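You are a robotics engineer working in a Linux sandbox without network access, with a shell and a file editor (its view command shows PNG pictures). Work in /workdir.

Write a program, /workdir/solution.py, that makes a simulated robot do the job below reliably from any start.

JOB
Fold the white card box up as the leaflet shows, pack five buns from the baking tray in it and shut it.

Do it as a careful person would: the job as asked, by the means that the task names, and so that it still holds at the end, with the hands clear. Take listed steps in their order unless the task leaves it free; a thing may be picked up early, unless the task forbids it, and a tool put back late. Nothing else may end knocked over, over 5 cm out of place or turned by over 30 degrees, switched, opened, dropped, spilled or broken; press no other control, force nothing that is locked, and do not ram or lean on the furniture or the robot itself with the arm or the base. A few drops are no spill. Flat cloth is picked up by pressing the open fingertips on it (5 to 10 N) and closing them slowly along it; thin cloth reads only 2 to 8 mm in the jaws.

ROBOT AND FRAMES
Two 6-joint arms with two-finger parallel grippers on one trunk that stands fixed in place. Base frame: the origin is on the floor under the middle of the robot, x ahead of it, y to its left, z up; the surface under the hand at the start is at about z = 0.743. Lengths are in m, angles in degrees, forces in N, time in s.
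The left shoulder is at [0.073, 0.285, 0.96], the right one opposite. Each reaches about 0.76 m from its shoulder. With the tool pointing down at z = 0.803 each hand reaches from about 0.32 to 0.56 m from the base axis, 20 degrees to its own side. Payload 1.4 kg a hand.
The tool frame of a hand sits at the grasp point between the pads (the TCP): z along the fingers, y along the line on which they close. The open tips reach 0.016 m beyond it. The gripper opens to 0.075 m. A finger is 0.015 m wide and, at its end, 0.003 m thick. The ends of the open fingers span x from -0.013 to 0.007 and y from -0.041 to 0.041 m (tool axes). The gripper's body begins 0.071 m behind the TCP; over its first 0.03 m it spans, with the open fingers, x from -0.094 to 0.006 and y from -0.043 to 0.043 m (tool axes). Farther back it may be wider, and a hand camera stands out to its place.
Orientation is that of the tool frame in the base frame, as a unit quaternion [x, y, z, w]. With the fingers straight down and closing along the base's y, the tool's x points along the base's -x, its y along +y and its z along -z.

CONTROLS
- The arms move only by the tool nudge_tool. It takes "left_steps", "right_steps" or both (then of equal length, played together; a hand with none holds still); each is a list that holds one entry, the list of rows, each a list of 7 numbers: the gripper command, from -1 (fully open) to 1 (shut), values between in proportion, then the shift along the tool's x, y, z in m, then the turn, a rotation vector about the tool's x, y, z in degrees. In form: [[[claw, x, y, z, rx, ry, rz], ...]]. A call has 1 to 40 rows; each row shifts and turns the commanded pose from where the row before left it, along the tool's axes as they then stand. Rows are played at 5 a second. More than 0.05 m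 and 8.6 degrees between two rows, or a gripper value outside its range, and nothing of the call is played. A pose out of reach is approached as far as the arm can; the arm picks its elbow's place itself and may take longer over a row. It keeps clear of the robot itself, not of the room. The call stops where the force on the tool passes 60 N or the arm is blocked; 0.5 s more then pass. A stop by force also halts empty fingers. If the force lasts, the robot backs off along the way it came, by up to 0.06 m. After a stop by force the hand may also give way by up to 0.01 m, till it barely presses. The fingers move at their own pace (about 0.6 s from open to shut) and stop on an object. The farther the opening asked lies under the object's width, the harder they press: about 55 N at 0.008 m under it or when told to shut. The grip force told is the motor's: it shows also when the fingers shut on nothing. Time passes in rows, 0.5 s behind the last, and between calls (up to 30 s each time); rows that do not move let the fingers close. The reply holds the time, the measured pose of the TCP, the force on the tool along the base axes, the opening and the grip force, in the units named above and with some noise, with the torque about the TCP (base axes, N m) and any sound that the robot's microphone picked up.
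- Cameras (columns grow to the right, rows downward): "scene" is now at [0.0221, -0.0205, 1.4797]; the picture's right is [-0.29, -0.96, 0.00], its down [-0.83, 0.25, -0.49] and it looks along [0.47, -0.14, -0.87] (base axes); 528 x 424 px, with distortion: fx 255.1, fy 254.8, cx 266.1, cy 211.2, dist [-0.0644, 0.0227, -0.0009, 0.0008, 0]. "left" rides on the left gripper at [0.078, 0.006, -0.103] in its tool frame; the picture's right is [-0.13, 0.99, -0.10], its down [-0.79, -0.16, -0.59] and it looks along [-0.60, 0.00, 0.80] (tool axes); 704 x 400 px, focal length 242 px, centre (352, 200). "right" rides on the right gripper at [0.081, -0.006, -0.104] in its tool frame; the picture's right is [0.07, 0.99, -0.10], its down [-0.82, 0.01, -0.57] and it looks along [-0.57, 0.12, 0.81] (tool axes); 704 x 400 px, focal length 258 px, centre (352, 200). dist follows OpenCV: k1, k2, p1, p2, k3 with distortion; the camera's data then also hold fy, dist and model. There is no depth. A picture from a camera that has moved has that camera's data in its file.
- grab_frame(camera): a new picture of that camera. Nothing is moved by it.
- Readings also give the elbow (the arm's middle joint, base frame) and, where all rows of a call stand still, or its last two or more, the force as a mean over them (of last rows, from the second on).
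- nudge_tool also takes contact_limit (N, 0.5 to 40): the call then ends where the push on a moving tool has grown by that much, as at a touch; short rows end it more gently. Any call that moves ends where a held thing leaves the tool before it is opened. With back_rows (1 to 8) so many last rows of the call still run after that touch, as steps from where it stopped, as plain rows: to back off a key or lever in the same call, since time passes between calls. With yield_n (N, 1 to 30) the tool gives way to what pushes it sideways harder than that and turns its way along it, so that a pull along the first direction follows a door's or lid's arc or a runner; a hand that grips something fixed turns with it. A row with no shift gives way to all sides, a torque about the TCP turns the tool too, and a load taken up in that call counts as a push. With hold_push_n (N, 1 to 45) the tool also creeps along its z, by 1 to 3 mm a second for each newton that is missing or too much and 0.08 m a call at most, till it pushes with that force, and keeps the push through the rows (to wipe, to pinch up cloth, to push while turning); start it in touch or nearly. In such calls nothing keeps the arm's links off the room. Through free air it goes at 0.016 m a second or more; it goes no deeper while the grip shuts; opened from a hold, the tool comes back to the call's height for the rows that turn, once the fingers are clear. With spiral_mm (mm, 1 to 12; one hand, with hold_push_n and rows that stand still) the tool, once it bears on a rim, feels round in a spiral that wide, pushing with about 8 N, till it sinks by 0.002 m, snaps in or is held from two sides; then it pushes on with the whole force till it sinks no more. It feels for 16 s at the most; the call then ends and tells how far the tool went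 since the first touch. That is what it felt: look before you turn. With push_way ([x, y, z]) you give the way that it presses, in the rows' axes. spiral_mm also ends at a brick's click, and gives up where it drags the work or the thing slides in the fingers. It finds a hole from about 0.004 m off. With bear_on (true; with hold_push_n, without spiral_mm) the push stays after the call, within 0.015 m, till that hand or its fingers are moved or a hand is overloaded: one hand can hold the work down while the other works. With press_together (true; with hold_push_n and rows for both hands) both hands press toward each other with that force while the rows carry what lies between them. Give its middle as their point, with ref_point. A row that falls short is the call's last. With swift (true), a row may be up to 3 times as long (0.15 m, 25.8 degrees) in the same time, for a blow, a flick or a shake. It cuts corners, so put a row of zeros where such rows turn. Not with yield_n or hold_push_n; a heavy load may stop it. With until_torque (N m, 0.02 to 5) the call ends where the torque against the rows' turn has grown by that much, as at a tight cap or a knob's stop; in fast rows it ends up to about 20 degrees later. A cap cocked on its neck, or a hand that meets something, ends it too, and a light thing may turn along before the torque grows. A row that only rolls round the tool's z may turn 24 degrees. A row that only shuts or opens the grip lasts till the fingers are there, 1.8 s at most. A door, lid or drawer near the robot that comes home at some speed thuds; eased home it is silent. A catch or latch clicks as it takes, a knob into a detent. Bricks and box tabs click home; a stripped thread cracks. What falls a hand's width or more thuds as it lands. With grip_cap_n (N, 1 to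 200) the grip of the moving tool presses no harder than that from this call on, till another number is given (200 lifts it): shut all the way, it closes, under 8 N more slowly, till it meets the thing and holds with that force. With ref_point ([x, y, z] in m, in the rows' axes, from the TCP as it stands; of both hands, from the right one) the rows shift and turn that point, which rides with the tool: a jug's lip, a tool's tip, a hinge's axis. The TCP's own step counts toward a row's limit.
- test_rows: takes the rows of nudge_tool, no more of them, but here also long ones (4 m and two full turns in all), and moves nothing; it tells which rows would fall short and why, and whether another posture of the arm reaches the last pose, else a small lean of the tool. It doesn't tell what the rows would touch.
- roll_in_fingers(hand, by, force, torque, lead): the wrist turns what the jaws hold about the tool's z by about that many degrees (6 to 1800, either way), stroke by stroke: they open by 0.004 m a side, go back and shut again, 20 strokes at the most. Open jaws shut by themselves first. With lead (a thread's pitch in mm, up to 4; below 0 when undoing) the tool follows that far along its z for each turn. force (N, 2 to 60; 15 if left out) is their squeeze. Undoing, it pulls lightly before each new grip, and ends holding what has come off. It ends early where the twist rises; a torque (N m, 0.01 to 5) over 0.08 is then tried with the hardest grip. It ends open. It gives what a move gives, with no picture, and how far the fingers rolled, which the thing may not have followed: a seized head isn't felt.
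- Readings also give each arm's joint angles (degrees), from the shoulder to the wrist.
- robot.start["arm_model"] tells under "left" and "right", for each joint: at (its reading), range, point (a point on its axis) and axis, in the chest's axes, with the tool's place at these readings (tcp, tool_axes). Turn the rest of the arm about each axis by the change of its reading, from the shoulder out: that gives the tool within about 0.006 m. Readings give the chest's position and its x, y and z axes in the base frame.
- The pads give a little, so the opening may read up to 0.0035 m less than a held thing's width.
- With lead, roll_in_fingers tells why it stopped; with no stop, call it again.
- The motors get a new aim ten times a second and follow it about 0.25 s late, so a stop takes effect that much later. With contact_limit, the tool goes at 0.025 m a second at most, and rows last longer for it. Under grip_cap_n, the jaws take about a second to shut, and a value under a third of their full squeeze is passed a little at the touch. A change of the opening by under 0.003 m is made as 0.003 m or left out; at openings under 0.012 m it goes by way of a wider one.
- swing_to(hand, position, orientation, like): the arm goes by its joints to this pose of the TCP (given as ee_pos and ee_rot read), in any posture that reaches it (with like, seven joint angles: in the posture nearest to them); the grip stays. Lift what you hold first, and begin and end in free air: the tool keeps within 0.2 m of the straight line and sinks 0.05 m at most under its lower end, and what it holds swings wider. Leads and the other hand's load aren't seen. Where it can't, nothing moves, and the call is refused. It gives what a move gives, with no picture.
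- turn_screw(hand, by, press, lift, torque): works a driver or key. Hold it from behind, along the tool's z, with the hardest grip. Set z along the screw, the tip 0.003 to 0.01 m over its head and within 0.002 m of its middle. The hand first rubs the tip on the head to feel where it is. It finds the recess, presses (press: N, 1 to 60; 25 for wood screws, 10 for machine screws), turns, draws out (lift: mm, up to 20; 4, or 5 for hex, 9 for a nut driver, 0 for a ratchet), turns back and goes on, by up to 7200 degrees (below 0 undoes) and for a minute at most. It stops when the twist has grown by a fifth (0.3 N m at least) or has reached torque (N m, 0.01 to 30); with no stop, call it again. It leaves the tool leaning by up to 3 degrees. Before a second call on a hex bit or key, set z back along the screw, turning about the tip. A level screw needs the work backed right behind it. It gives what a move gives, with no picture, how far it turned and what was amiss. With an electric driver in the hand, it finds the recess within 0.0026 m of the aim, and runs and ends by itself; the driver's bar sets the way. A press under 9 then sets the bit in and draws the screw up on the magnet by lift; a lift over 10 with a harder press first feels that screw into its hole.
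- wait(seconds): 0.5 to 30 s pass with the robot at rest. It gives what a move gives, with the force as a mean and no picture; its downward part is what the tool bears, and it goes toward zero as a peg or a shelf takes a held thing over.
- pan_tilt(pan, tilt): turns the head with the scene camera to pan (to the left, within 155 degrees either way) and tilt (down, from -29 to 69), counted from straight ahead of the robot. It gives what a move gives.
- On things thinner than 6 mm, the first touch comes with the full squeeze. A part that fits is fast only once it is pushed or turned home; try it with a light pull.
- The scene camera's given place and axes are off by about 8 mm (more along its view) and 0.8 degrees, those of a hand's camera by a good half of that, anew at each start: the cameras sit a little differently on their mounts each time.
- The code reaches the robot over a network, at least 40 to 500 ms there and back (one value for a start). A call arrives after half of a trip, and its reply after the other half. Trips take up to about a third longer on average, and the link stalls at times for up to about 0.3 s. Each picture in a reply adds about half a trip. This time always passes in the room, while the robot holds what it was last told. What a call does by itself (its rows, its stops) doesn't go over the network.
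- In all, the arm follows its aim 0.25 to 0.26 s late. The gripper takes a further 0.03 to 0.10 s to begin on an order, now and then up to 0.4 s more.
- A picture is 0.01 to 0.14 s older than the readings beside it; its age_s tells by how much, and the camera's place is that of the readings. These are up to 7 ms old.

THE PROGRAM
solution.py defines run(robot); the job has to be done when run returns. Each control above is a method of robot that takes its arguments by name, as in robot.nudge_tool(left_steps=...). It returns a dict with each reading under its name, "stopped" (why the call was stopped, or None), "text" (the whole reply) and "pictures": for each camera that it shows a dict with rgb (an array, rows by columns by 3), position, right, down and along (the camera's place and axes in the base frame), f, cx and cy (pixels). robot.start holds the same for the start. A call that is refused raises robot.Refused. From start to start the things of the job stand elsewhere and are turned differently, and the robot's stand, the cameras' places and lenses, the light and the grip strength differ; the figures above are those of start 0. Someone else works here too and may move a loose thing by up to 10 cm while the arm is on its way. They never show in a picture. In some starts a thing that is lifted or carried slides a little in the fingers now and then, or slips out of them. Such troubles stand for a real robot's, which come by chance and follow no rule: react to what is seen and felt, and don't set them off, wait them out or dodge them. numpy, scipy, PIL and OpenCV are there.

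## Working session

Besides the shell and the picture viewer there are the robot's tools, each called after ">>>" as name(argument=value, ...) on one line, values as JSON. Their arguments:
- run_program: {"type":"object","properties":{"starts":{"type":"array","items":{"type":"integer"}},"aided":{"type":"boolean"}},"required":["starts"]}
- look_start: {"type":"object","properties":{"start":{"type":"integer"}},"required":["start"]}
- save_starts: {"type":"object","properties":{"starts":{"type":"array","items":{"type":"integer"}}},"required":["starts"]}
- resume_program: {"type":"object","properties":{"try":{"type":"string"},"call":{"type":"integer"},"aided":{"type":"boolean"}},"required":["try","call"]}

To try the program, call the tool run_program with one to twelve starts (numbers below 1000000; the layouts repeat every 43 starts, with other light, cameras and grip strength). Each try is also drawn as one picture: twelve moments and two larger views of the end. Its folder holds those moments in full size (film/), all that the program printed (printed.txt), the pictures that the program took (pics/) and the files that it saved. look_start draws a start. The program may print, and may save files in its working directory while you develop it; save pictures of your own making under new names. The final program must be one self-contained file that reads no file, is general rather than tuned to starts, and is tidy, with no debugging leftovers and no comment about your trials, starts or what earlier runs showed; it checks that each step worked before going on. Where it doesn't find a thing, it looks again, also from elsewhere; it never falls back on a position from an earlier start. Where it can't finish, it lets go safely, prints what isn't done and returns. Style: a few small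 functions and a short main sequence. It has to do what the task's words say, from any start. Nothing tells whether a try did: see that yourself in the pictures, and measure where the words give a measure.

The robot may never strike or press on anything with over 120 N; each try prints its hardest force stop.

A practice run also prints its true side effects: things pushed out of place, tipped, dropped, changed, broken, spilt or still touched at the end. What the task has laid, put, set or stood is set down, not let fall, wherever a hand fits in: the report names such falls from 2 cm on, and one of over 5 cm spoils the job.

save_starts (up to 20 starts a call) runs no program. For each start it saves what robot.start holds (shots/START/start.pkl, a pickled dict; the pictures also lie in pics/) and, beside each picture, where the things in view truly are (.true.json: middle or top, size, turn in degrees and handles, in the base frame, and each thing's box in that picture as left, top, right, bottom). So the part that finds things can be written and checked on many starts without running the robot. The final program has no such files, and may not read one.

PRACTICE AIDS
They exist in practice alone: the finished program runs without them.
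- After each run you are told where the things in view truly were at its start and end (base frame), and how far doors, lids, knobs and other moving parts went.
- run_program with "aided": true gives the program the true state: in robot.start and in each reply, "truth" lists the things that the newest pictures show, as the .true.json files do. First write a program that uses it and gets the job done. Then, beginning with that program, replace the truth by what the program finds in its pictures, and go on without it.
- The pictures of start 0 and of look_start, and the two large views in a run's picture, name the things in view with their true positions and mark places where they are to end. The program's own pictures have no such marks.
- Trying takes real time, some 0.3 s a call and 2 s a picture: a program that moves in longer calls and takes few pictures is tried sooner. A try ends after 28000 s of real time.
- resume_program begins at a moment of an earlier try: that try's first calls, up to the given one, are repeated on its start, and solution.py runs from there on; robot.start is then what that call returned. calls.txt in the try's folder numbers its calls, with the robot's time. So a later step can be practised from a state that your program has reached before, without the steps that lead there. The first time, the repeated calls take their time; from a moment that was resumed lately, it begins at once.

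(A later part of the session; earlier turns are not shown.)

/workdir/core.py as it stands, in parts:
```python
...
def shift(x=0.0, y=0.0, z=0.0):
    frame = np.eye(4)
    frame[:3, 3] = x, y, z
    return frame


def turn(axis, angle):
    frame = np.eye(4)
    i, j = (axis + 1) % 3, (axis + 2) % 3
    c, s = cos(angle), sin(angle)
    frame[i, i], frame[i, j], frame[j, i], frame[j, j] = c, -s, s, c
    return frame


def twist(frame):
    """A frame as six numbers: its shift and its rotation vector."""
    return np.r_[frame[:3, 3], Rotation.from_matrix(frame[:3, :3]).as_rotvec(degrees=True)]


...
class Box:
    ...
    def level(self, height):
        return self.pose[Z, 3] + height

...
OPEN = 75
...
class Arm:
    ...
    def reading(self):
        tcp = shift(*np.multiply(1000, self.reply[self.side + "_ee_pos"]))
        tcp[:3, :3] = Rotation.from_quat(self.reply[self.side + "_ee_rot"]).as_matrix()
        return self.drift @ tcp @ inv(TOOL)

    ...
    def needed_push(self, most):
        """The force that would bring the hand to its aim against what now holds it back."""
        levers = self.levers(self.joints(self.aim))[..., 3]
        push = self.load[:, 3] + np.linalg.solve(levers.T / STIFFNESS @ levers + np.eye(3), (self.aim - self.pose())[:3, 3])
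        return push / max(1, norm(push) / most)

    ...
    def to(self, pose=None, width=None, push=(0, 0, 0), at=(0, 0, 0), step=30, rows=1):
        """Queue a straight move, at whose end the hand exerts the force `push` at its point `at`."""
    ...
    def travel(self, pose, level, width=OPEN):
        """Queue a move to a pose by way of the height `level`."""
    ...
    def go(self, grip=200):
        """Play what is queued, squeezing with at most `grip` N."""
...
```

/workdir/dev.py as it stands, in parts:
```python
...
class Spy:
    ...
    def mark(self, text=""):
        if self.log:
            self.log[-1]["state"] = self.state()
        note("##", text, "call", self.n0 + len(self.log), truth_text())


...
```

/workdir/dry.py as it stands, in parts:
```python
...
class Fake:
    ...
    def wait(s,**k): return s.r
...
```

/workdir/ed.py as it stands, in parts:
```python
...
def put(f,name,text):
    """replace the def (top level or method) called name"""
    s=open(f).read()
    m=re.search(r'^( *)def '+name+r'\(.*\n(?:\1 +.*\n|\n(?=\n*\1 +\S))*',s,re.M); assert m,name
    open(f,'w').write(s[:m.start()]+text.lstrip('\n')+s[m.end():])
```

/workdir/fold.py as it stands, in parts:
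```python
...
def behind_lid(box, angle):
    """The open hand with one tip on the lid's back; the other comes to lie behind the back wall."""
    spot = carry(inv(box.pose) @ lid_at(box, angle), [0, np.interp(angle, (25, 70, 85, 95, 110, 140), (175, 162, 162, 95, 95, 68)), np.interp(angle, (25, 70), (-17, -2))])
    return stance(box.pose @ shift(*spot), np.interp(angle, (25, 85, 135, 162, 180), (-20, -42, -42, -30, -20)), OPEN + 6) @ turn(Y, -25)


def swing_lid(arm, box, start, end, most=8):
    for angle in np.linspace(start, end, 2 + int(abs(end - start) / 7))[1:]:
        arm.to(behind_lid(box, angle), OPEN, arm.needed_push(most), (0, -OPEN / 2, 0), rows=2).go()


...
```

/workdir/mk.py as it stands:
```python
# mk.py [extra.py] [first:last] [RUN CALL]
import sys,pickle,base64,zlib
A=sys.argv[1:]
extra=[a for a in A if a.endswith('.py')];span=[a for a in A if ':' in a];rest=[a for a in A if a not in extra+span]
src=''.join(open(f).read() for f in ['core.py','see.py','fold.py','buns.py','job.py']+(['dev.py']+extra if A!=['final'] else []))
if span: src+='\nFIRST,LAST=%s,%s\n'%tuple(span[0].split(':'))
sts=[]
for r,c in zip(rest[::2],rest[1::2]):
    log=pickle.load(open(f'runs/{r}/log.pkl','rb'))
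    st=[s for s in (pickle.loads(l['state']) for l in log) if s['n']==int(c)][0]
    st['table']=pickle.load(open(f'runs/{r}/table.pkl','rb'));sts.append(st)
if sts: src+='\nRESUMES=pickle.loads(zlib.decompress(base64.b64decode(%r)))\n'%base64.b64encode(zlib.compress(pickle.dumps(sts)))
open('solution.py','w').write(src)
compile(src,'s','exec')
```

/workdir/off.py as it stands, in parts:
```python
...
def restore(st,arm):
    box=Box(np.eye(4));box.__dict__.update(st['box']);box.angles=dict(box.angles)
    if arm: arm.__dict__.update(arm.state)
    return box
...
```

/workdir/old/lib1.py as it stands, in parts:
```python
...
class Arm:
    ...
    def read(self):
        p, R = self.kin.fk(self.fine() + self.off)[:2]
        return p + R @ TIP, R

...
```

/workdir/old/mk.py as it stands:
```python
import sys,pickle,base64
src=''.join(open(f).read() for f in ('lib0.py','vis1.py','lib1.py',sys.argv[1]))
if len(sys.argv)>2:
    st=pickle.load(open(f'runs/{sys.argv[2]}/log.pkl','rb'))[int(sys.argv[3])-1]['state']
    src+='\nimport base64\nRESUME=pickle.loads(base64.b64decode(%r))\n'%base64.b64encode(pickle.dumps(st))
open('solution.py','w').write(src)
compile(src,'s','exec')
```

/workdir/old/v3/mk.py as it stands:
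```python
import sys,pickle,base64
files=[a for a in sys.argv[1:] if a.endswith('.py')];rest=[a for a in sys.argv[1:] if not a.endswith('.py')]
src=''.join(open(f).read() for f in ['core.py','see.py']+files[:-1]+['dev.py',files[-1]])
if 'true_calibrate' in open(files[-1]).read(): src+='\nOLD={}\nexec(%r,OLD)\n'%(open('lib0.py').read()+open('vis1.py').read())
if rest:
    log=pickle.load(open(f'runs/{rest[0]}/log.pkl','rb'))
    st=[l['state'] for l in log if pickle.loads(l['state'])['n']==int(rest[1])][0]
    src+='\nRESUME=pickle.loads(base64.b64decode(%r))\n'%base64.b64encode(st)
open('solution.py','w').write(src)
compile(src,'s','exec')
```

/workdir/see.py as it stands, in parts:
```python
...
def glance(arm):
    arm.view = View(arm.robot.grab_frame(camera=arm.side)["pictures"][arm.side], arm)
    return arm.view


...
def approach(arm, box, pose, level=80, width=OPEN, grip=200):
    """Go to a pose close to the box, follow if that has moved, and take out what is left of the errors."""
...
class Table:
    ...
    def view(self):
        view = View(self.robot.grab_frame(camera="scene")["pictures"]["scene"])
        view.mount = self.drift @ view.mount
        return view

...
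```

```bash
cd /workdir && cat dev.py; echo ------; cat off.py; echo -----; cat t23.py; echo ----; cat dry.py; echo ----; cat nt.sh marks.py crop.py ov.py ed.py; ls runs | tail -15; ls runs/$(ls runs | tail -1)
```

```text
import pickle, base64, traceback, sys, zlib
np.set_printoptions(precision=1, suppress=True, linewidth=170)
RESUME, RESUMES = None, []
G = {}
SHORT = {"left side": "Ls", "right side": "Rs", "left front ear": "LF", "right front ear": "RF", "left back ear": "LB", "right back ear": "RB", "front wall": "fw", "wall top": "wt", "inner wall": "iw", "back wall": "bw", "lid": "lid", "left lid wing": "Lw", "right lid wing": "Rw", "lid flap": "fl"}
LONG = {v: k for k, v in SHORT.items()}
TRUE = {}


def note(*a):
    with open("notes.txt", "a") as f:
        print(*a, file=f)


def take_truth(r):
    for t in r.get("truth", []):
        if t["name"].startswith("white card box"):
            TRUE[t["name"][15:]] = t
    TRUE["buns"] = [np.multiply(1000, t["centre"]) for t in r.get("truth", []) if t["name"] == "bun"]
    TRUE["now"] = {t["name"][15:] for t in r.get("truth", [])}


def true_box():
    c = np.array(TRUE[""]["centre"]) * 1000
    a = TRUE[""]["yaw"]
    piv = {"front wall": -90, "back wall": 90, "left side": 180, "right side": 0}
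    ds = [np.angle(complex(*(np.array(TRUE[k]["pivot"]) * 1000 - c)[:2]) * np.exp(-1j * np.radians(a + v))) for k, v in piv.items() if k in TRUE["now"]]
    box = Box(shift(*c) @ turn(Z, a + np.degrees(np.mean(ds + [0]))))
    for k in SHORT:
        if k in TRUE:
            box.angles[k] = TRUE[k]["now"]
    return box


def truth_text():
    if "" not in TRUE:
        return ""
    t = TRUE[""]
    out = f"box {' '.join(str(round(v * 1000)) for v in t['centre'])} {t['yaw']:.0f}" + (f" tilt {t['tilt']}" if t["tilt"] else "")
    return out + "".join(f" {s}{'' if k in TRUE['now'] else '?'}{TRUE[k]['now']:.0f}" for k, s in SHORT.items() if k in TRUE and abs(TRUE[k]["now"]) > 1.5)


class Spy:
    def __init__(self, robot):
        self.real, self.start, self.Refused, self.log = robot, dict(robot.start), robot.Refused, []
        self.n0, self.told = 0, []
        if RESUME:
            self.start = dict(RESUME["start"], **robot.start)
            TRUE.update(RESUME["true"])
            self.n0 = RESUME["n"]
        self.last = self.start
        take_truth(robot.start)

    def state(self):
        out = {k: {n: v for n, v in o.__dict__.items() if n not in ("robot", "queue", "reply", "view", "other")} for k, o in G.items()}
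        return pickle.dumps(dict(out, n=self.n0 + len(self.log), true=TRUE, start={k: v for k, v in dict(self.start, **self.last).items() if k not in ("pictures", "truth")}))

    def __getattr__(self, name):
        def call(**kw):
            r = getattr(self.real, name)(**kw)
            if name == "test_rows":
                if "every row is in reach" not in r["text"]:
                    note("   TEST", r["text"][:260].replace("\n", " "))
                self.log.append(dict(self.last, call=name, pictures={}))
                self.log[-1]["state"] = self.state()
                return r
            take_truth(r) if "truth" in r else 0
            self.log.append(dict(r, call=name))
            words = [self.n0 + len(self.log), name[:4]]
            if "left_ee_pos" in r:
                self.last = r
            else:
                self.log[-1] = dict(self.last, **self.log[-1])
            for side in ("left", "right"):
                if side + "_steps" in kw and name == "nudge_tool" and side in G:
                    a = G[side]
                    a.reply = r
                    B = G["box"].pose
                    p, g = inv(B) @ a.pose(), inv(B) @ a.aim
                    words[1:] = [f"{r['t']:.0f}s", side[0], np.round(p[:3, 3]).astype(int), "err", np.round(np.r_[(p - g)[:3, 3], twist(p @ inv(g))[3:]]).astype(int), f"w {a.opening():.1f}/{a.width:.0f}"] + ([f"F{np.round(r[side + '_force']).astype(int)} g{r[side + '_grasp_force']:.0f}"] if norm(r[side + "_force"]) > 6 else [])
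            extra = [l for l in r.get("text", "").split("\n") if not l.startswith(("t:", "left_", "right_", "chest", "head", "left joints", "right joints"))]
            if name != "grab_frame":
                now = truth_text().split()
                note(*words, "|", *now[1:5] * (now[:5] != self.told[:5]), *[w for w in now[5:] if w not in self.told and "?" not in w], *extra)
                self.told = [w.replace("?", "") for w in now]
            self.log[-1]["state"] = self.state()
            return r
        return call

    def mark(self, text=""):
        if self.log:
            self.log[-1]["state"] = self.state()
        note("##", text, "call", self.n0 + len(self.log), truth_text())


def run(robot):
    global RESUME
    if RESUMES:
        RESUME = min(RESUMES, key=lambda s: abs(s["start"]["t"] - robot.start["t"]))
    spy = Spy(robot)
    L, R = G["left"], G["right"] = Arm(spy, "left"), Arm(spy, "right")
    G["box"] = Box(np.eye(4))
    L.other, R.other = R, L
    table = Table(spy)
    try:
        if RESUME:
            for k in G:
                G[k].__dict__.update(RESUME[k])
            table.__dict__.update(RESUME["table"])
            for k in ("left", "right"):
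                glance(G[k])
        else:
            park(L), park(R)
        main(L, R, G["box"], table)
    except SystemError:
        pass
    except Exception:
        print(traceback.format_exc()[-600:])
    finally:
        spy.grab_frame(camera="scene")
        robot.pan_tilt(pan=150, tilt=-25)
        pickle.dump(spy.log, open("log.pkl", "wb"))
        pickle.dump({k: v for k, v in table.__dict__.items() if k != "robot"}, open("table.pkl", "wb"))


FIRST, LAST, TROUBLES = 0, 99, []


def main(L, R, box, table):
    for k, step in list(enumerate(STEPS))[FIRST:LAST]:
        ok = attempt(step, L, R, box, table)
        L.robot.mark(f"{k} {step.__name__}")
        if not ok:
            return print("NOT DONE", k)


def let_go(*arms, real=let_go):
    note("!! FAILED", sys.exc_info()[1], [f"{f.name}:{f.lineno}" for f in traceback.extract_tb(sys.exc_info()[2]) if f.name != "g"][1:])
    real(*arms)
    TROUBLES.append(1)
    if len(TROUBLES) > 2 or arms[0].reply["t"] > 3000:
        raise SystemError("enough")


def find_buns(view, box, real=find_buns):
    buns = real(view, box)
    note("    buns", *[np.round(carry(inv(box.pose), b)[:2]).astype(int) for b in buns], "true", *([np.round(carry(inv(true_box().pose), b)).astype(int) for b in TRUE.get("buns", [])] if "" in TRUE else []))
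    return buns


def watched(f):
    def g(arm, box, *a, **k):
        r = f(arm, box, *a, **k)
        if "" in TRUE:
            t = true_box()
            e = twist(inv(t.pose) @ box.pose)
            note("   ", f.__name__, f"{r:.2f}", "pose err", e[[0, 1, 2, 5]], *[f"{SHORT[n]} {box.angles[n]:.0f}/{t.angles[n]:.0f}" for n in SHORT if abs(box.angles[n] - t.angles[n]) > 2.5], "off", arm.offsets - (arm.usual if f.__name__ != "calibrate" else 0))
        else:
            note("   ", f.__name__, f"{r:.2f}", twist(box.pose)[[0, 1, 2, 5]], *[f"{SHORT[n]}{box.angles[n]:.0f}" for n in SHORT if abs(box.angles[n]) > 2.5])
        arm.robot.log[-1]["state"] = arm.robot.state()
        return r
    return g


look, calibrate, approach = watched(look), watched(calibrate), watched(approach)
------
import pickle,sys,time,types
exec(''.join(open(f+'.py').read() for f in 'core see fold buns job dev'.split()))
def frames(run):
    log=pickle.load(open(f'runs/{run}/log.pkl','rb'))
    for l in log:
        if l['call']=='grab_frame':
            st=pickle.loads(l['state'])
            TRUE.clear();TRUE.update(st['true'])
            cam=list(l['pictures'])[0]
            arm=None
            if cam!='scene':
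                arm=Arm(types.SimpleNamespace(start=st['start']),cam)
                arm.state=st[cam]
            yield st,cam,arm,l['pictures'][cam]
def overlay(view,box,scale=2):
    im=cv2.resize(view.rgb[...,::-1],None,fx=scale,fy=scale,interpolation=cv2.INTER_CUBIC)
    view.card=view.cardness(box)
    px,ac,sight,like=view.profiles(box,np.linspace(-2,2,9))
    for p,a,s,l in zip(px,ac,sight,like.max(1)):
        if s: cv2.circle(im,tuple(np.int32(np.round(((p+.5)*scale-.5)*16))),20,(0,200,0) if l>.08 else (0,0,255),-1,cv2.LINE_AA,4)
    return im
def restore(st,arm):
    box=Box(np.eye(4));box.__dict__.update(st['box']);box.angles=dict(box.angles)
    if arm: arm.__dict__.update(arm.state)
    return box
def tile(ims,cols=2):
    h,w=max(i.shape[0] for i in ims),max(i.shape[1] for i in ims)
    ims=[np.pad(i,((0,h-i.shape[0]),(0,w-i.shape[1]),(0,0))) for i in ims];ims+=[ims[0]*0]*(-len(ims)%cols)
    cv2.imwrite('v/a.png',np.vstack([np.hstack(ims[i:i+cols]) for i in range(0,len(ims),cols)]))
-----
exec(open('off.py').read())
def state(run,n):
    log=pickle.load(open(f'runs/{run}/log.pkl','rb'))
    return [s for s in (pickle.loads(l['state']) for l in log) if s['n']==n][0]
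for run,n in ('082_start2',205),('082_start37',156):
    st=state(run,n)
    arm=Arm(types.SimpleNamespace(start=st['start']),'right');arm.state=st['right'];box=restore(st,arm)
    hold=shift(z=-12)@arm.aim
    lean, heading = math.degrees(math.asin(hold[Z, X])), twist(box.pose)[5]
    down = hand_on(arm, box, carry(box.pose, [37,-150, 15]), 62, [], (heading + 90, heading - 90), lean, 62)
    print(twist(hold),arm.joints(hold),lean,arm.ease([hold,shift(z=62)@hold]))
    print(twist(down),arm.joints(down),arm.ease([down,shift(z=62)@down]))
    print(arm.limits.T)
----
exec(''.join(open(f+'.py').read() for f in 'core see fold buns job'.split()))
import pickle,sys,types
from lay import layout
class Fake:
    class Refused(Exception): pass
    def __init__(s,S): s.start=S;s.r=dict(S,stopped=None,text='click');s.t=0;s.n=0
    def test_rows(s,**k): return {'text':''}
    def pan_tilt(s,**k): pass
    def wait(s,**k): return s.r
    def nudge_tool(s,grip_cap_n=0,**k):
        s.r=dict(s.r);s.n+=1
        for key,v in k.items():
            side=key[:-6];T=shift(*s.r[side+'_ee_pos']);T[:3,:3]=Rotation.from_quat(s.r[side+'_ee_rot']).as_matrix()
            for row in v[0]: T=T@untwist(row[1:])
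            s.t+=len(v[0])/5+.7
            s.r[side+'_ee_pos'],s.r[side+'_ee_rot']=T[:3,3],Rotation.from_matrix(T[:3,:3]).as_quat()
            s.r[side+'_gripper_width']=max((1-row[0])/2*.075,.05 if grip_cap_n<5 else .002)
        return s.r
import lay
exec(''.join(open(f+'.py').read() for f in 'core see fold buns job'.split()))
for st in map(int,sys.argv[1:]):
    robot=Fake(pickle.load(open(f'shots/{st}/start.pkl','rb')))
    bs,_,b=layout(st);b=b[0];first=[shift(*np.multiply(1000,b['centre']))@turn(Z,b['yaw'])]
    BUNS=[np.multiply(1000,u['centre']) for u in bs]
    def find_blank(view,box):
        box.pose=first.pop() if first else shift(410,230,box.level(0))@turn(Z,b['yaw']);return 1
    Table.view=lambda s:None;Table.chart=lambda *a:None;Table.station=lambda s,box,x,y,h,*a,**k:shift(x,y,box.level(0))@turn(Z,h)
    Arm.view=types.SimpleNamespace(play=np.zeros(6),share=1);glance=lambda arm:arm.view
    true_up_bracket=match=locate=lambda *a,**k:1
    def look(arm,box,loose=()):
        arm.travel(arm.over(arm.aim,box.level(95)),0).to().go()
        for n in loose: box.angles[n]+=8*(box.angles[n]>70)
    find_buns=lambda view,box:list(BUNS)
    if st==int(sys.argv[1]): real=move_bun
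    def move_bun(arm,box,bun,seat,*a):
        real(arm,box,bun,seat,*a);bun[:]=carry(box.pose,[*seat,15])
    run(robot);print(st,round(robot.t),robot.n,end='; ')
----
# nt.sh RUN a b [width]
awk -v a=$2 -v b=$3 '$1 ~ /^[0-9]+$/ {n=$1} n>=a && n<=b' runs/$1/notes.txt | grep -v 'w 7[45]\.[0-9]/75 |$' | sed 's/  */ /g; s/\[ /[/g; s/wt 89[^ ]* iw [^ ]*//; s/ off \[.*//; s/stops so far: [0-9]*//; s/; the commanded.*//' | cut -c1-${4:-190}
import sys,re,glob
for d in sorted(glob.glob(f'runs/{sys.argv[1]}*')):
    t=0;out=[]
    for l in open(d+'/notes.txt'):
        m=re.match(r'\d+ (\d+)s ',l)
        if m: t=m[1];n=l.split()[0]
        if l.startswith('##'): out.append(f"{l.split()[1]}:{l.split('call ')[1].split()[0]}({t}s)")
        if l.startswith('!!'): out.append(f'!{n}')
    print(d[5:],*out)
import sys,pickle,numpy as np,cv2
r=sys.argv[1];ns=[int(a) for a in sys.argv[3:]];x0,y0,x1,y1,s,cols=map(int,sys.argv[2].split(','))
log=pickle.load(open(f'runs/{r}/log.pkl','rb'))
N={pickle.loads(l['state'])['n']:l for l in log}
ims=[]
for n in ns:
    p=list(N[n]['pictures'].values())[0]
    im=cv2.resize(np.asarray(p['rgb'])[y0:y1,x0:x1,::-1],None,fx=s,fy=s,interpolation=cv2.INTER_CUBIC)
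    cv2.putText(im,str(n),(4,16),0,.5,(0,0,255));ims.append(im)
ims+=[ims[0]*0]*(-len(ims)%cols)
cv2.imwrite('v/a.png',np.vstack([np.hstack(ims[i:i+cols]) for i in range(0,len(ims),cols)]))
exec(open('off.py').read())
ims=[]
for a in sys.argv[1:]:
    if '_' in a: F={f[0]['n']:f for f in frames(a)};continue
    st,cam,arm,p=F[int(a)];box=restore(st,arm)
    v=View(p,arm)
    if not arm and box.pose[2,3]==0: box=find_blank(v)[0]
    ims.append(overlay(v,box,1) if arm else overlay(v,box,2)[250:650,150:854])
tile(ims)
import re
def sub(f,a,b):
    s=open(f).read(); assert s.count(a)==1,(f,s.count(a),a); open(f,'w').write(s.replace(a,b))
def put(f,name,text):
    """replace the def (top level or method) called name"""
    s=open(f).read()
    m=re.search(r'^( *)def '+name+r'\(.*\n(?:\1 +.*\n|\n(?=\n*\1 +\S))*',s,re.M); assert m,name
    open(f,'w').write(s[:m.start()]+text.lstrip('\n')+s[m.end():])
083_start0
083_start12
083_start2
083_start28
083_start33
083_start37
083_start7
083_start8
084_start0
084_start12
084_start2
084_start28
084_start33
084_start37
084_start7
calls.txt
film
film.png
log.pkl
notes.txt
pics
printed.txt
solution.py
table.pkl
```

View /workdir/runs/084_start33/film.png

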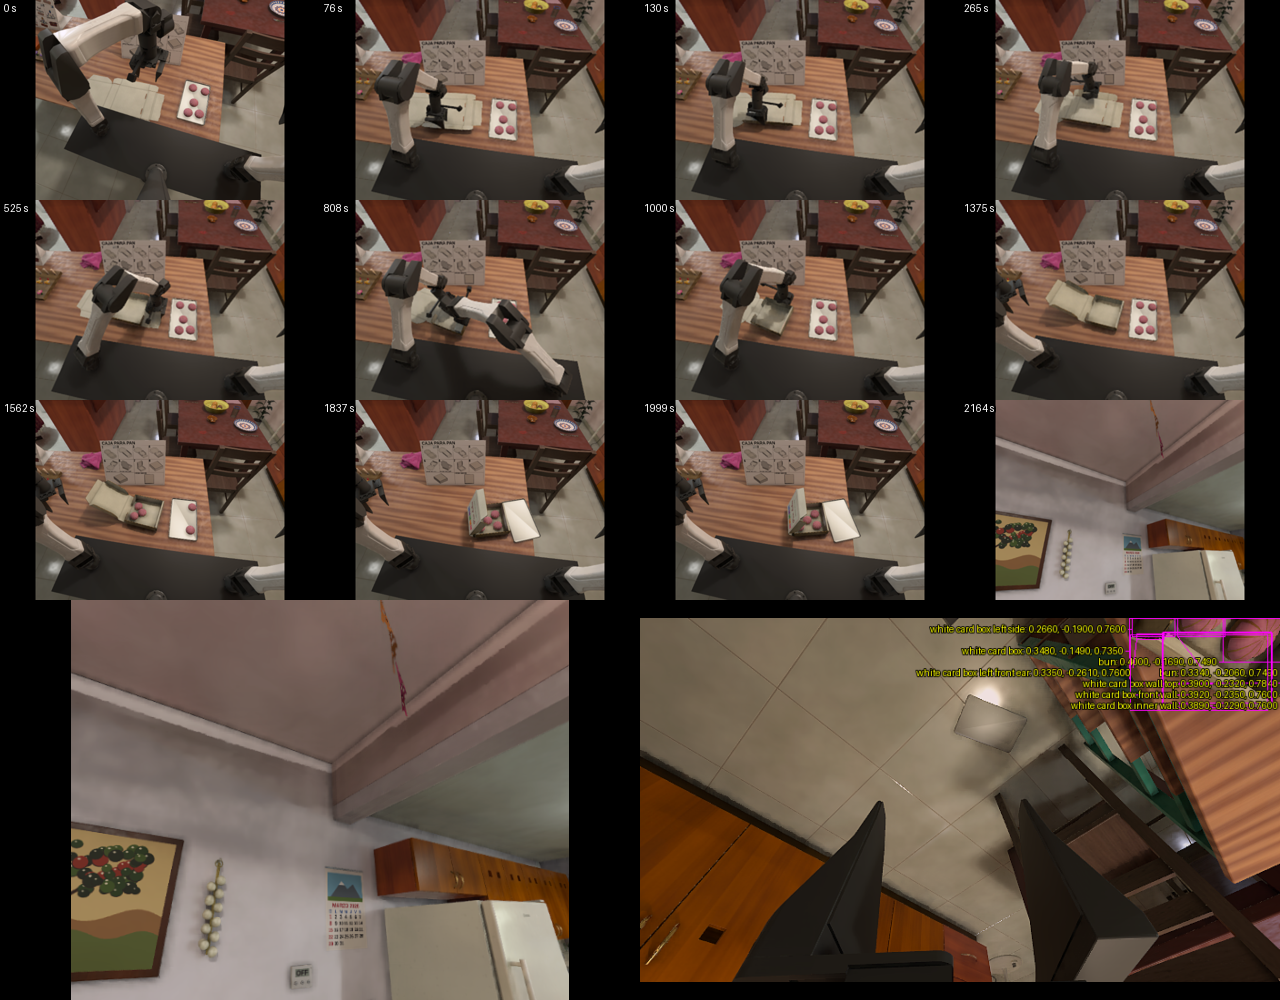

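```bash
cd /workdir && ./nt.sh 084_start33 1208 1420 150
```

```text
 approach 0.68 pose err [4.1 0.3 1.7 0.1]  lid 8/-1 Lw 88/91 fl 42/36
1213 1689s r [2 -104 39] err [2 -4 1 0 1 0] w 0.0/0 |
1221 1697s l [-1 304 122] err [-1 0 1 1 0 0] w 75.0/75 | fl37
1227 1701s l [2 235 165] err [2 1 0 1 0 0] w 75.0/75 | lid3
1229 1703s l [1 208 174] err [1 0 0 0 0 0] w 75.0/75 | lid4
1233 1706s l [-1 158 182] err [-1 0 -1 1 0 0] w 75.0/75 | 390 133 735 -7 lid5
1235 1707s l [1 130 161] err [1 -2 3 0 -1 0] w 75.0/75 F[6 4 0] g0 | lid7
1237 1709s l [0 120 117] err [0 1 0 0 0 0] w 75.0/75 | LB89 bw88 lid8
1239 1710s l [-1 108 114] err [-1 0 -2 1 0 0] w 75.0/75 | 389 127 735 -7 LB90 bw90
1241 1712s l [1 99 112] err [1 2 -1 1 0 0] w 75.0/75 | 390 127 735 -7 lid13
1243 1713s l [2 92 106] err [2 2 2 0 -1 1] w 75.0/75 | lid19
1245 1714s l [0 84 97] err [0 0 3 0 0 1] w 75.0/75 | RB90 lid26
1247 1716s l [0 76 88] err [0 -3 4 -1 0 0] w 75.0/75 | lid34
1249 1717s l [1 73 77] err [1 -4 3 -1 0 0] w 75.0/75 | lid41
1251 1719s l [0 73 70] err [0 -2 2 -1 0 0] w 75.0/75 | lid48
1253 1720s l [0 70 64] err [0 -2 1 0 0 0] w 75.0/75 | lid56
1255 1722s l [0 68 58] err [0 -1 1 0 0 0] w 75.0/75 | lid64
1257 1724s r [0 -102 122] err [0 -3 -1 0 0 0] w 0.0/0 | fl38
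1259 1725s r [0 -101 121] err [0 -2 0 0 0 0] w 0.0/0 | lid65 fl40
1261 1726s l [0 68 58] err [0 -1 0 0 0 1] w 75.0/75 | lid66
1263 1728s r [0 -100 119] err [0 -2 0 0 0 0] w 0.0/0 | fl42
1267 1730s r [1 -99 116] err [1 -1 0 0 0 0] w 0.0/0 | bw89 lid67 fl44
1271 1732s r [0 -96 113] err [0 0 0 0 0 0] w 0.0/0 | LB89 RB89 bw87 lid70 fl45
1275 1735s r [0 -93 112] err [0 1 1 0 0 0] w 0.0/0 | bw86 lid72 fl46
1279 1737s r [0 -92 109] err [0 -1 0 0 0 0] w 0.0/0 | bw85 lid74
1283 1740s r [0 -90 106] err [0 -2 0 -1 0 0] w 0.0/0 | 390 128 735 -7 fl50
1285 1741s l [-1 71 55] err [-1 2 -2 1 0 1] w 75.0/75 | 390 129 735 -7
1287 1742s r [0 -87 103] err [0 -2 -2 -1 0 0] w 0.0/0 | 391 131 735 -7 lid75 fl52
1291 1745s r [0 -85 101] err [0 -3 -2 -1 0 0] w 0.0/0 | 391 133 735 -7 bw86 fl54
1293 1746s l [-2 69 56] err [-2 0 -2 0 0 1] w 75.0/75 | 391 135 735 -7 lid76 fl52
1295 1747s r [1 -81 101] err [1 -2 -1 0 0 0] w 0.0/0 | 392 135 735 -7 fl54
1297 1748s l [-2 70 56] err [-2 0 -2 1 1 1] w 75.0/75 | 391 136 735 -7
1299 1750s r [1 -79 100] err [1 -2 0 0 0 0] w 0.0/0 | 392 137 735 -7 fl58
1303 1752s r [1 -78 98] err [1 -3 -1 -1 0 0] w 0.0/0 F[-2 -6 2] g34 | fl62
1305 1753s l [-1 71 56] err [-1 2 -2 1 0 1] w 75.0/75 | 392 138 735 -7
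1307 1754s r [1 -76 96] err [1 -3 -2 -1 0 0] w 0.0/0 F[-3 -7 2] g34 | fl68
1309 1756s l [1 73 56] err [1 4 -2 1 0 1] w 75.0/75 | 393 140 735 -8 fl63
1311 1757s r [0 -74 97] err [0 -2 -1 0 0 0] w 0.0/0 | 393 141 735 -8
1315 1760s r [0 -73 94] err [0 1 2 0 0 0] w 0.0/0 | lid77 fl68
1317 1761s l [2 73 56] err [2 5 0 1 0 1] w 75.0/75 | 394 141 735 -8
1319 1762s r [0 -75 86] err [0 0 0 0 0 0] w 0.0/0 | lid79
1321 1763s l [2 73 55] err [2 5 1 0 0 1] w 75.0/75 F[0 6 2] g0 |
1323 1764s r [0 -77 81] err [0 0 1 0 0 0] w 0.0/0 F[-1 -6 3] g34 | lid80
1325 1766s l [1 72 55] err [1 4 2 1 0 1] w 75.0/75 F[-2 6 2] g0 |
1327 1767s r [0 -78 73] err [0 0 0 0 0 0] w 0.0/0 | lid82
1329 1768s l [2 71 54] err [2 4 3 1 -1 1] w 75.0/75 F[2 8 2] g0 |
1331 1769s r [0 -79 67] err [0 -1 0 0 0 0] w 0.0/0 | bw87 lid84 fl66
1333 1770s l [2 70 53] err [2 3 3 1 -1 1] w 75.0/75 F[0 8 5] g0 | fl67
1335 1772s r [0 -81 62] err [0 -2 1 0 0 0] w 0.0/0 | fw90 lid86 fl60
1337 1773s l [2 69 51] err [2 2 3 0 -1 1] w 75.0/75 F[-2 8 6] g0 |
1339 1774s r [0 -81 60] err [0 -2 5 1 0 0] w 0.0/0 F[-2 -9 7] g34 | fl58
1341 1776s l [2 68 49] err [2 2 3 1 -1 0] w 75.0/75 F[-3 7 6] g0 |
1343 1777s r [0 -82 58] err [0 -3 4 0 0 0] w 0.0/0 F[-2 -8 6] g34 | lid87 fl56
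1345 1778s l [3 68 48] err [3 1 3 1 -1 0] w 75.0/75 F[-2 8 5] g0 |
1347 1779s r [0 -82 58] err [0 -3 4 0 0 0] w 0.0/0 F[-4 -9 6] g34 | fl55
1349 1780s l [3 67 47] err [3 1 4 0 -1 0] w 75.0/75 F[0 8 7] g0 | fl53
1351 1782s r [1 -83 57] err [1 -1 3 0 0 0] w 0.0/0 F[-1 -4 5] g34 |
1353 1783s l [3 67 47] err [3 1 4 0 -1 0] w 75.0/75 F[-1 8 7] g0 | fl52
1355 1784s r [1 -85 56] err [1 1 2 0 0 0] w 0.0/0 F[-1 -4 6] g34 | fw89 bw88 fl51
1357 1785s l [3 67 47] err [3 1 4 0 -1 0] w 75.0/75 F[0 6 8] g0 |
1359 1786s r [1 -86 55] err [1 3 1 1 -1 0] w 0.0/0 | 394 140 735 -8 LB90 RB90 bw89 lid86 fl50
1361 1788s l [3 66 46] err [3 0 3 1 -1 0] w 75.0/75 F[1 6 6] g0 |
1363 1789s r [1 -92 53] err [1 2 -1 0 -1 0] w 0.0/0 | 393 136 735 -8 bw90 fl49
1365 1790s l [2 62 45] err [2 -4 2 0 -1 0] w 75.0/75 F[2 4 6] g0 | lid85
1367 1791s r [0 -97 52] err [0 1 -2 0 -1 0] w 0.0/0 | 391 132 735 -8 fw90 fl48
1369 1793s l [0 59 44] err [0 -8 1 -1 -1 -1] w 75.0/75 | fw89
1371 1794s r [0 -129 92] err [0 -4 2 -1 0 0] w 0.0/0 | 389 129 735 -8 Lw90 fl44
1373 1796s l [-3 57 41] err [-3 -10 2 -2 0 -1] w 75.0/75 F[0 4 8] g0 | 388 128 735 -8 lid87 fl30
1375 1797s l [-2 57 41] err [-2 -10 7 -3 0 -1] w 75.0/75 F[-4 4 13] g0 | fl27
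1377 1798s l [-2 57 40] err [-2 -9 7 -3 0 0] w 75.0/75 F[-6 2 15] g0 | fl24
1379 1802s l [1 66 92] err [1 0 -1 1 0 0] w 75.0/75 | 388 132 735 -8 LB89 RB89 bw82 lid62 fl34
1381 1807s r [-70 -650 229] err [-2 -4 6 0 0 0] w 74.4/75 | Ls89 Rw87
1383 1810s l [-18 206 96] err [-2 0 1 0 0 0] w 75.0/75 | LB87 RB87 bw52 lid55 Rw86
1386 1814s l [-51 -6 97] err [1 4 2 1 -1 1] w 75.0/75 | 361 27 735 7 LB88 RB89 bw66 lid58
1389 1818s l [-99 -88 98] err [4 -1 3 0 -1 1] w 75.0/75 | 321 -38 735 21 LB89 RB90
1392 1822s l [59 71 95] err [0 -2 0 0 0 0] w 75.0/75 | 361 -21 735 14 LB87 RB87 bw53 lid55
!! FAILED the box is not to be seen ['shut_the_lid:1075', 'look:575']
1408 1845s r [1 -105 103] err [1 5 3 0 0 0] w 74.4/75 | iw95 bw48 lid51
 approach 0.46 pose err [97.9 113.6 1.7 -17.8]  bw 88/48 lid 92/51 fl 85/34
1411 1851s r [2 -99 40] err [2 1 2 0 0 0] w 0.0/0 | 365 -16 735 12 bw51 lid52 Rw76
```

```bash
cd /workdir && grep '##' runs/084_start7/notes.txt | tail -2; ./nt.sh 084_start7 1015 1034 220; for s in 0 37; do grep '## 9' runs/084_start$s/notes.txt; done; ./nt.sh 084_start0 1325 1520 150 | grep -E 'Lw|Rw|Ls|Rs|!!' | head -20; echo; ./nt.sh 084_start37 1188 1400 150 | grep -E 'Lw|Rw|Ls|Rs|!!' | head -24
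```

```text
## 7 fold_the_wings_and_the_flap call 818 box 432 139 733 1 Ls89 Rs89 LF?90 RF?90 LB87 RB87 fw?90 wt?81 iw?98 Lw91 Rw90 fl42
## 8 raise_the_back_wall call 873 box 393 132 733 -6 Ls89 Rs?89 LF?90 RF?90 LB87 RB87 fw?90 wt?81 iw?98 bw30 Lw91 Rw90 fl37
1016 1226s r [137 -384 20] err [-1 -1 1 0 0 0] w 48.1/0 |
1018 1232s r [-40 -48 70] err [-3 -1 1 0 0 0] w 48.1/0 |
 approach 0.58 pose err [-3.7 1. 0.5 -0.7]  lid 8/-1 fl 43/37
1021 1233s r [-37 -46 69] err [0 0 0 0 0 0] w 48.1/0 |
1023 1236s r [-37 -45 11] err [0 2 4 0 0 0] w 48.3/0 |
1025 1239s r [-38 -56 68] err [-1 1 -3 0 0 0] w 58.2/58 |
 buns [-41 -39] [-39 49] [35 50] [35 -45] true [36 54 14] [-37 53 14] [-1 6 14] [37 -42 14] [-38 -36 14]
 buns [-38 -41] [41 53] true [36 54 14] [-37 53 14] [-1 6 14] [37 -42 14] [-38 -36 14]
 buns [-38 -41] [43 53] true [36 54 14] [-37 53 14] [-1 6 14] [37 -42 14] [-38 -36 14]
## 9 pack_the_buns call 1325 box 389 130 744 -10 Ls89 Rs?89 LF?90 RF?90 LB88 RB87 fw?89 wt?85 iw?94 bw32 Lw84 Rw92 fl42
## 9 pack_the_buns call 1188 box 406 135 732 -4 Ls89 Rs?89 LF?90 RF?90 LB87 RB87 fw?90 wt?82 iw?97 bw32 Lw85 Rw87 fl39
 approach 0.66 pose err [5. 2.1 1.9 0.8]  lid 8/-1 Lw 89/84 Rw 95/92 fl 47/42
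1368 1862s l [0 73 69] err [0 -2 1 -1 0 0] w 74.9/75 | lid49 Lw86 
1370 1864s l [0 71 63] err [0 -1 1 0 0 0] w 74.9/75 | lid57 Lw87 
1442 1910s l [1 70 53] err [1 3 0 1 0 0] w 74.9/75 | 390 137 744 -11 Lw88 
1498 1952s r [-43 -648 220] err [-4 -1 6 -1 0 0] w 74.9/75 | 384 109 744 -10 bw77 lid58 Lw86 fl46 
1503 1959s l [-107 -21 96] err [0 1 1 0 0 0] w 74.9/75 | LB88 RB87 bw53 lid54 Lw84 
!! FAILED the box is not to be seen ['shut_the_lid:1075', 'look:575']

1231 1843s l [0 74 69] err [0 -2 1 -1 0 0] w 74.9/75 | lid48 Lw86
1237 1849s r [1 -103 119] err [1 -4 -4 -1 1 -1] w 0.0/0 | 407 139 732 -4 lid64 Lw87 fl46
1351 1923s r [1 -127 87] err [1 -2 -3 0 0 0] w 0.0/0 | 408 143 732 -5 lid86 Lw88 fl43
1359 1931s l [1 66 92] err [1 -1 -1 0 0 0] w 74.9/75 | 402 145 732 -4 LB89 RB89 bw82 lid62 Lw87 fl36
1369 1946s l [-2 211 94] err [2 -1 -1 0 0 0] w 74.9/75 | 362 117 732 13 LB87 RB87 bw52 lid54 Lw85
!! FAILED the box is not to be seen ['shut_the_lid:1075', 'look:575']
```

```bash
cd /workdir && mkdir -p old/v6 && cp core.py see.py fold.py buns.py job.py dev.py old/v6/ && cat > /tmp/e.py <<'EOF'
import sys; sys.path.insert(0,'.')
from ed import *
put('fold.py','shut','''
def before_box(box, y, z, tilt=22):
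    """The shut hand at the front wall, the back of its rear finger about upright."""
    return box.pose @ shift(0, y, z) @ turn(X, tilt) @ turn(Y, -10)


def tuck(arm, helper, box):
    """While the arm holds the lid ajar, the helper bends the flap down by its edge; then the arm presses the lid home."""
    helper.to(before_box(box, -135, 55)).to(before_box(box, -132, 88)).go(30)
    for y, z in (-115, 86), (-109, 77), (-103, 71), (-94, 64), (-86, 60), (-78, 60), (-70, 60), (-70, 60):
        helper.to(before_box(box, y, z), push=helper.needed_push(5), rows=2).go(30)
    swing_lid(arm, box, 158, 174, 14, 4)
    helper.to(before_box(box, -135, 75), step=8).go(30)
    swing_lid(arm, box, 174, 184, 20, 4)
''')
put('fold.py','swing_lid','''
def swing_lid(arm, box, start, end, most=8, step=7):
    for angle in np.linspace(start, end, 2 + int(abs(end - start) / step))[1:]:
        arm.to(behind_lid(box, angle), OPEN, arm.needed_push(most), (0, -OPEN / 2, 0), rows=2).go()
''')
EOF
python3 /tmp/e.py; cat > x3.py <<'EOF'


def main(left, right, box, table):
    approach(right, box, box.pose @ shift(0, -110, 100) @ turn(Z, 80) @ turn(Y, -15), 100)
    right.travel(before_box(box, -110, 38, 45), box.level(90), 0).to(before_box(box, -98, 38, 45)).go(30)
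    left.travel(behind_lid(box, 22) @ shift(0, 25), box.level(200)).go(30)
    swing_lid(left, box, 22, 158)
    left.robot.mark("ajar")
    tuck(left, right, box)
    glance(right)
    left.to(behind_lid(box, 150), step=3).go()
    glance(right); glance(left); table.view()
    for i in range(3):
        left.robot.wait(seconds=5)
    glance(right); table.view()
    left.robot.mark("end")
EOF
python3 mk.py x3.py 084_start7 1027; sed -n 1025,1030p runs/084_start7/calls.txt | cut -c1-150
```

```text
1025 1238.9 s nudge_tool
1026 1239.0 s test_rows
1027 1246.3 s nudge_tool
1028 1246.4 s grab_frame
1029 1247.0 s test_rows
1030 1250.9 s nudge_tool
```

>>> resume_program(try="084_start7", call=1027, aided=true)

```text
start 7: the program ran to its end; ended at 1251 s after 6 calls; force stops 0; side effects: none; picture: runs/085_start7/film.png
truly, at the start (base frame, m): white card box middle [0.414, 0.245, 0.733], turned -1.0 degrees; bun middle [0.472, -0.262, 0.748], turned 77.0 degrees; white card box inside top [0.414, 0.246, 0.734], turned -1.0 degrees; bun middle [0.467, -0.172, 0.748], turned -101.0 degrees; bun middle [0.406, -0.224, 0.748], turned 42.0 degrees; bun middle [0.528, -0.089, 0.748], turned -33.0 degrees; bun middle [0.431, -0.041, 0.748], turned 81.0 degrees; white card box front wall middle [0.412, 0.123, 0.733], turned to -0.0 degrees (shut 90.0, open 0.0); white card box left front ear middle [0.296, 0.124, 0.733], turned to -0.0 degrees (shut 90.0, open 0.0); white card box wall top middle [0.412, 0.096, 0.733], turned to -0.0 degrees (shut 90.0, open 0.0); baking tray middle [0.461, -0.153, 0.736], turned -12.0 degrees; white card box inner wall middle [0.412, 0.068, 0.733], turned to 0.0 degrees (shut 90.0, open 0.0); white card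 box left side middle [0.297, 0.246, 0.733], turned to 0.0 degrees (shut 90.0, open 0.0); white card box right front ear middle [0.528, 0.121, 0.733], turned to -0.0 degrees (shut 90.0, open 0.0); white card box right side middle [0.53, 0.243, 0.733], turned to 0.0 degrees (shut 90.0, open 0.0); white card box back wall middle [0.415, 0.366, 0.733], turned to -0.0 degrees (shut 90.0, open 0.0)
truly, at the end (base frame, m): white card box middle [0.393, 0.132, 0.733], turned -6.0 degrees; bun middle [0.435, 0.182, 0.747], turned 58.0 degrees; bun middle [0.362, 0.189, 0.747], turned -97.0 degrees; white card box lid flap middle [0.428, 0.439, 0.863], turned to 37.2 degrees (shut 90.0, open 0.0); white card box left lid wing middle [0.331, 0.354, 0.819], turned to 90.9 degrees (shut 90.0, open 0.0); white card box lid middle [0.418, 0.351, 0.801], turned to -1.1 degrees (shut 90.0, open 0.0); white card box right lid wing middle [0.504, 0.335, 0.819], turned to 89.6 degrees (shut 90.0, open 0.0); white card box left back ear middle [0.34, 0.234, 0.758], turned to 86.8 degrees (shut 90.0, open 0.0); white card box back wall middle [0.406, 0.25, 0.745], turned to 29.8 degrees (shut 90.0, open 0.0); white card box right back ear middle [0.468, 0.219, 0.758], turned to 87.1 degrees (shut 90.0, open 0.0)
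truly, parts that move: white card box front wall turns from 90 (shut) to 0 (open) degrees: -0 at the start, -5 to 90.7 on the way, 89.5 at the end; white card box left front ear turns from 90 (shut) to 0 (open) degrees: -0 at the start, -10.2 to 142.1 on the way, 89.6 at the end; white card box wall top turns from 90 (shut) to 0 (open) degrees: -0 at the start, -0.1 to 82.2 on the way, 80.6 at the end; white card box inner wall turns from 90 (shut) to 0 (open) degrees: 0 at the start, 0 to 145.7 on the way, 98.4 at the end; white card box left side turns from 90 (shut) to 0 (open) degrees: 0 at the start, 0 to 139.5 on the way, 88.9 at the end; white card box right front ear turns from 90 (shut) to 0 (open) degrees: -0 at the start, -6.2 to 140.9 on the way, 89.6 at the end; white card box right side turns from 90 (shut) to 0 (open) degrees: 0 at the start, 0 to 137.5 on the way, 88.7 at the end; white card box back wall turns from 90 (shut) to 0 (open) degrees: -0 at the start, -0.2 to 84.2 on the way, 29.8 at the end
~^^^^^^^^^^^^^^^^^^^^^^^^^^^^^^^^^^^^^^^^^^^^^^^^^^^^^^^^^^^^^^^^^^^^^^^^^^^^^^
  File "solution.py", line 1271, in g
    r = f(arm, box, *a, **k)
  File "solution.py", line 582, in approach
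    arm.travel(box.pose @ spot, box.level(level), width).to().go(grip)
    ~~~~~~~~~~~~~~~~~~~~~~~~~~~~~~~~~~~~~~~~~~~~~~~~~~~~~~~~~~~~^^^^^^
  File "solution.py", line 269, in go
    self.fail("has no room for its work")
    ~~~~~~~~~^^^^^^^^^^^^^^^^^^^^^^^^^^^^
  File "solution.py", line 154, in fail
    raise Failed(f"the {self.side} arm {why}")
<run_path>.Failed: the right arm has no room for its work
```

```bash
cd /workdir; cat runs/085_start7/notes.txt; cat runs/085_start7/calls.txt | tail -8; cat > t30.py <<'EOF'
exec(open('off.py').read())
def state(run,n):
    log=pickle.load(open(f'runs/{run}/log.pkl','rb'))
    return [s for s in (pickle.loads(l['state']) for l in log) if s['n']==n][0]
if __name__=='__main__':
  for n in (1026,1027,1028):
    st=state('084_start7',n)
    arm=Arm(types.SimpleNamespace(start=st['start']),'right');arm.state=st['right'];box=restore(st,arm)
    print(n,twist(arm.sent),twist(arm.aim),twist(arm.reading()))
EOF
python3 t30.py
```

```text
1028 pan_ | 393 132 733 -6 Ls89 LB87 RB87 bw30 Lw91 Rw90
   TEST right hand would fall short: row 3, 4, 5, 6, 7, 8, 9, 10, 11, 12, 13, 14, 15 (row 3: joint 4 at its end (1 is at the shoulder); short by 0.03 m and 6.0 degrees; no clear posture reaches the last pose from here; it does with the tool turned by [-13.0, -8.0, 1.0
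1026 1239.0 s test_rows
1027 1246.3 s nudge_tool
1028 1247.4 s pan_tilt
1029 1247.4 s grab_frame
1030 1247.6 s grab_frame
1031 1247.7 s test_rows
1032 1247.8 s grab_frame
1033 1250.5 s pan_tilt
1026 [344.5  90.4 808.4  18.2 -17.6  86.5] [ 250. -500.  960.    0.    0.  -40.] [342.4  90.5 802.3  17.9 -17.4  86.3]
1027 [344.5  90.4 808.4  18.2 -17.6  86.5] [ 250. -500.  960.    0.    0.  -40.] [ 255.6 -497.8  958.8    3.    -2.4  -36.3]
1028 [ 253.4 -497.   959.     2.9   -2.1  -36.6] [ 246.7 -499.   959.5    0.3    0.5  -40.4] [ 255.6 -497.8  958.8    3.    -2.4  -36.3]
```

```bash
cd /workdir && python3 mk.py x3.py 084_start7 1028
```

```text
(no output)
```

>>> resume_program(try="084_start7", call=1027, aided=true)

```text
start 7: the program ran to its end; ended at 1326 s after 99 calls; force stops 0; side effects: none; picture: runs/086_start7/film.png
truly, at the start (base frame, m): white card box middle [0.414, 0.245, 0.733], turned -1.0 degrees; bun middle [0.472, -0.262, 0.748], turned 77.0 degrees; white card box inside top [0.414, 0.246, 0.734], turned -1.0 degrees; bun middle [0.467, -0.172, 0.748], turned -101.0 degrees; bun middle [0.406, -0.224, 0.748], turned 42.0 degrees; bun middle [0.528, -0.089, 0.748], turned -33.0 degrees; bun middle [0.431, -0.041, 0.748], turned 81.0 degrees; white card box front wall middle [0.412, 0.123, 0.733], turned to -0.0 degrees (shut 90.0, open 0.0); white card box left front ear middle [0.296, 0.124, 0.733], turned to -0.0 degrees (shut 90.0, open 0.0); white card box wall top middle [0.412, 0.096, 0.733], turned to -0.0 degrees (shut 90.0, open 0.0); baking tray middle [0.461, -0.153, 0.736], turned -12.0 degrees; white card box inner wall middle [0.412, 0.068, 0.733], turned to 0.0 degrees (shut 90.0, open 0.0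); white card box left side middle [0.297, 0.246, 0.733], turned to 0.0 degrees (shut 90.0, open 0.0); white card box right front ear middle [0.528, 0.121, 0.733], turned to -0.0 degrees (shut 90.0, open 0.0); white card box right side middle [0.53, 0.243, 0.733], turned to 0.0 degrees (shut 90.0, open 0.0); white card box back wall middle [0.415, 0.366, 0.733], turned to -0.0 degrees (shut 90.0, open 0.0)
truly, at the end (base frame, m): white card box back wall middle [0.405, 0.227, 0.757], turned to 90.2 degrees (shut 90.0, open 0.0); white card box wall top middle [0.384, 0.038, 0.782], turned to 80.1 degrees (shut 90.0, open 0.0); white card box front wall middle [0.384, 0.034, 0.757], turned to 89.5 degrees (shut 90.0, open 0.0); white card box inner wall middle [0.385, 0.041, 0.759], turned to 98.9 degrees (shut 90.0, open 0.0); white card box lid middle [0.395, 0.135, 0.778], turned to 91.8 degrees (shut 90.0, open 0.0); white card box right side middle [0.486, 0.121, 0.757], turned to 89.4 degrees (shut 90.0, open 0.0); baking tray middle [0.461, -0.153, 0.736], turned -12.0 degrees; card box leaflet middle [0.749, 0.202, 0.864], turned -89.0 degrees
truly, parts that move: white card box front wall turns from 90 (shut) to 0 (open) degrees: -0 at the start, -0 to 89.5 on the way, 89.5 at the end; white card box left front ear turns from 90 (shut) to 0 (open) degrees: -0 at the start, -0 to -0 on the way, -0 at the end; white card box wall top turns from 90 (shut) to 0 (open) degrees: -0 at the start, -0 to 80.6 on the way, 80.1 at the end; white card box inner wall turns from 90 (shut) to 0 (open) degrees: 0 at the start, 0 to 98.9 on the way, 98.9 at the end; white card box left side turns from 90 (shut) to 0 (open) degrees: 0 at the start, 0 to 89.4 on the way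, 89.4 at the end; white card box right front ear turns from 90 (shut) to 0 (open) degrees: -0 at the start, -0 to -0 on the way, -0 at the end; white card box right side turns from 90 (shut) to 0 (open) degrees: 0 at the start, 0 to 89.4 on the way, 89.4 at the end; white card box back wall turns from 90 (shut) to 0 (open) degrees: -0 at the start, -0 to 90.5 on the way, 90.2 at the end
```

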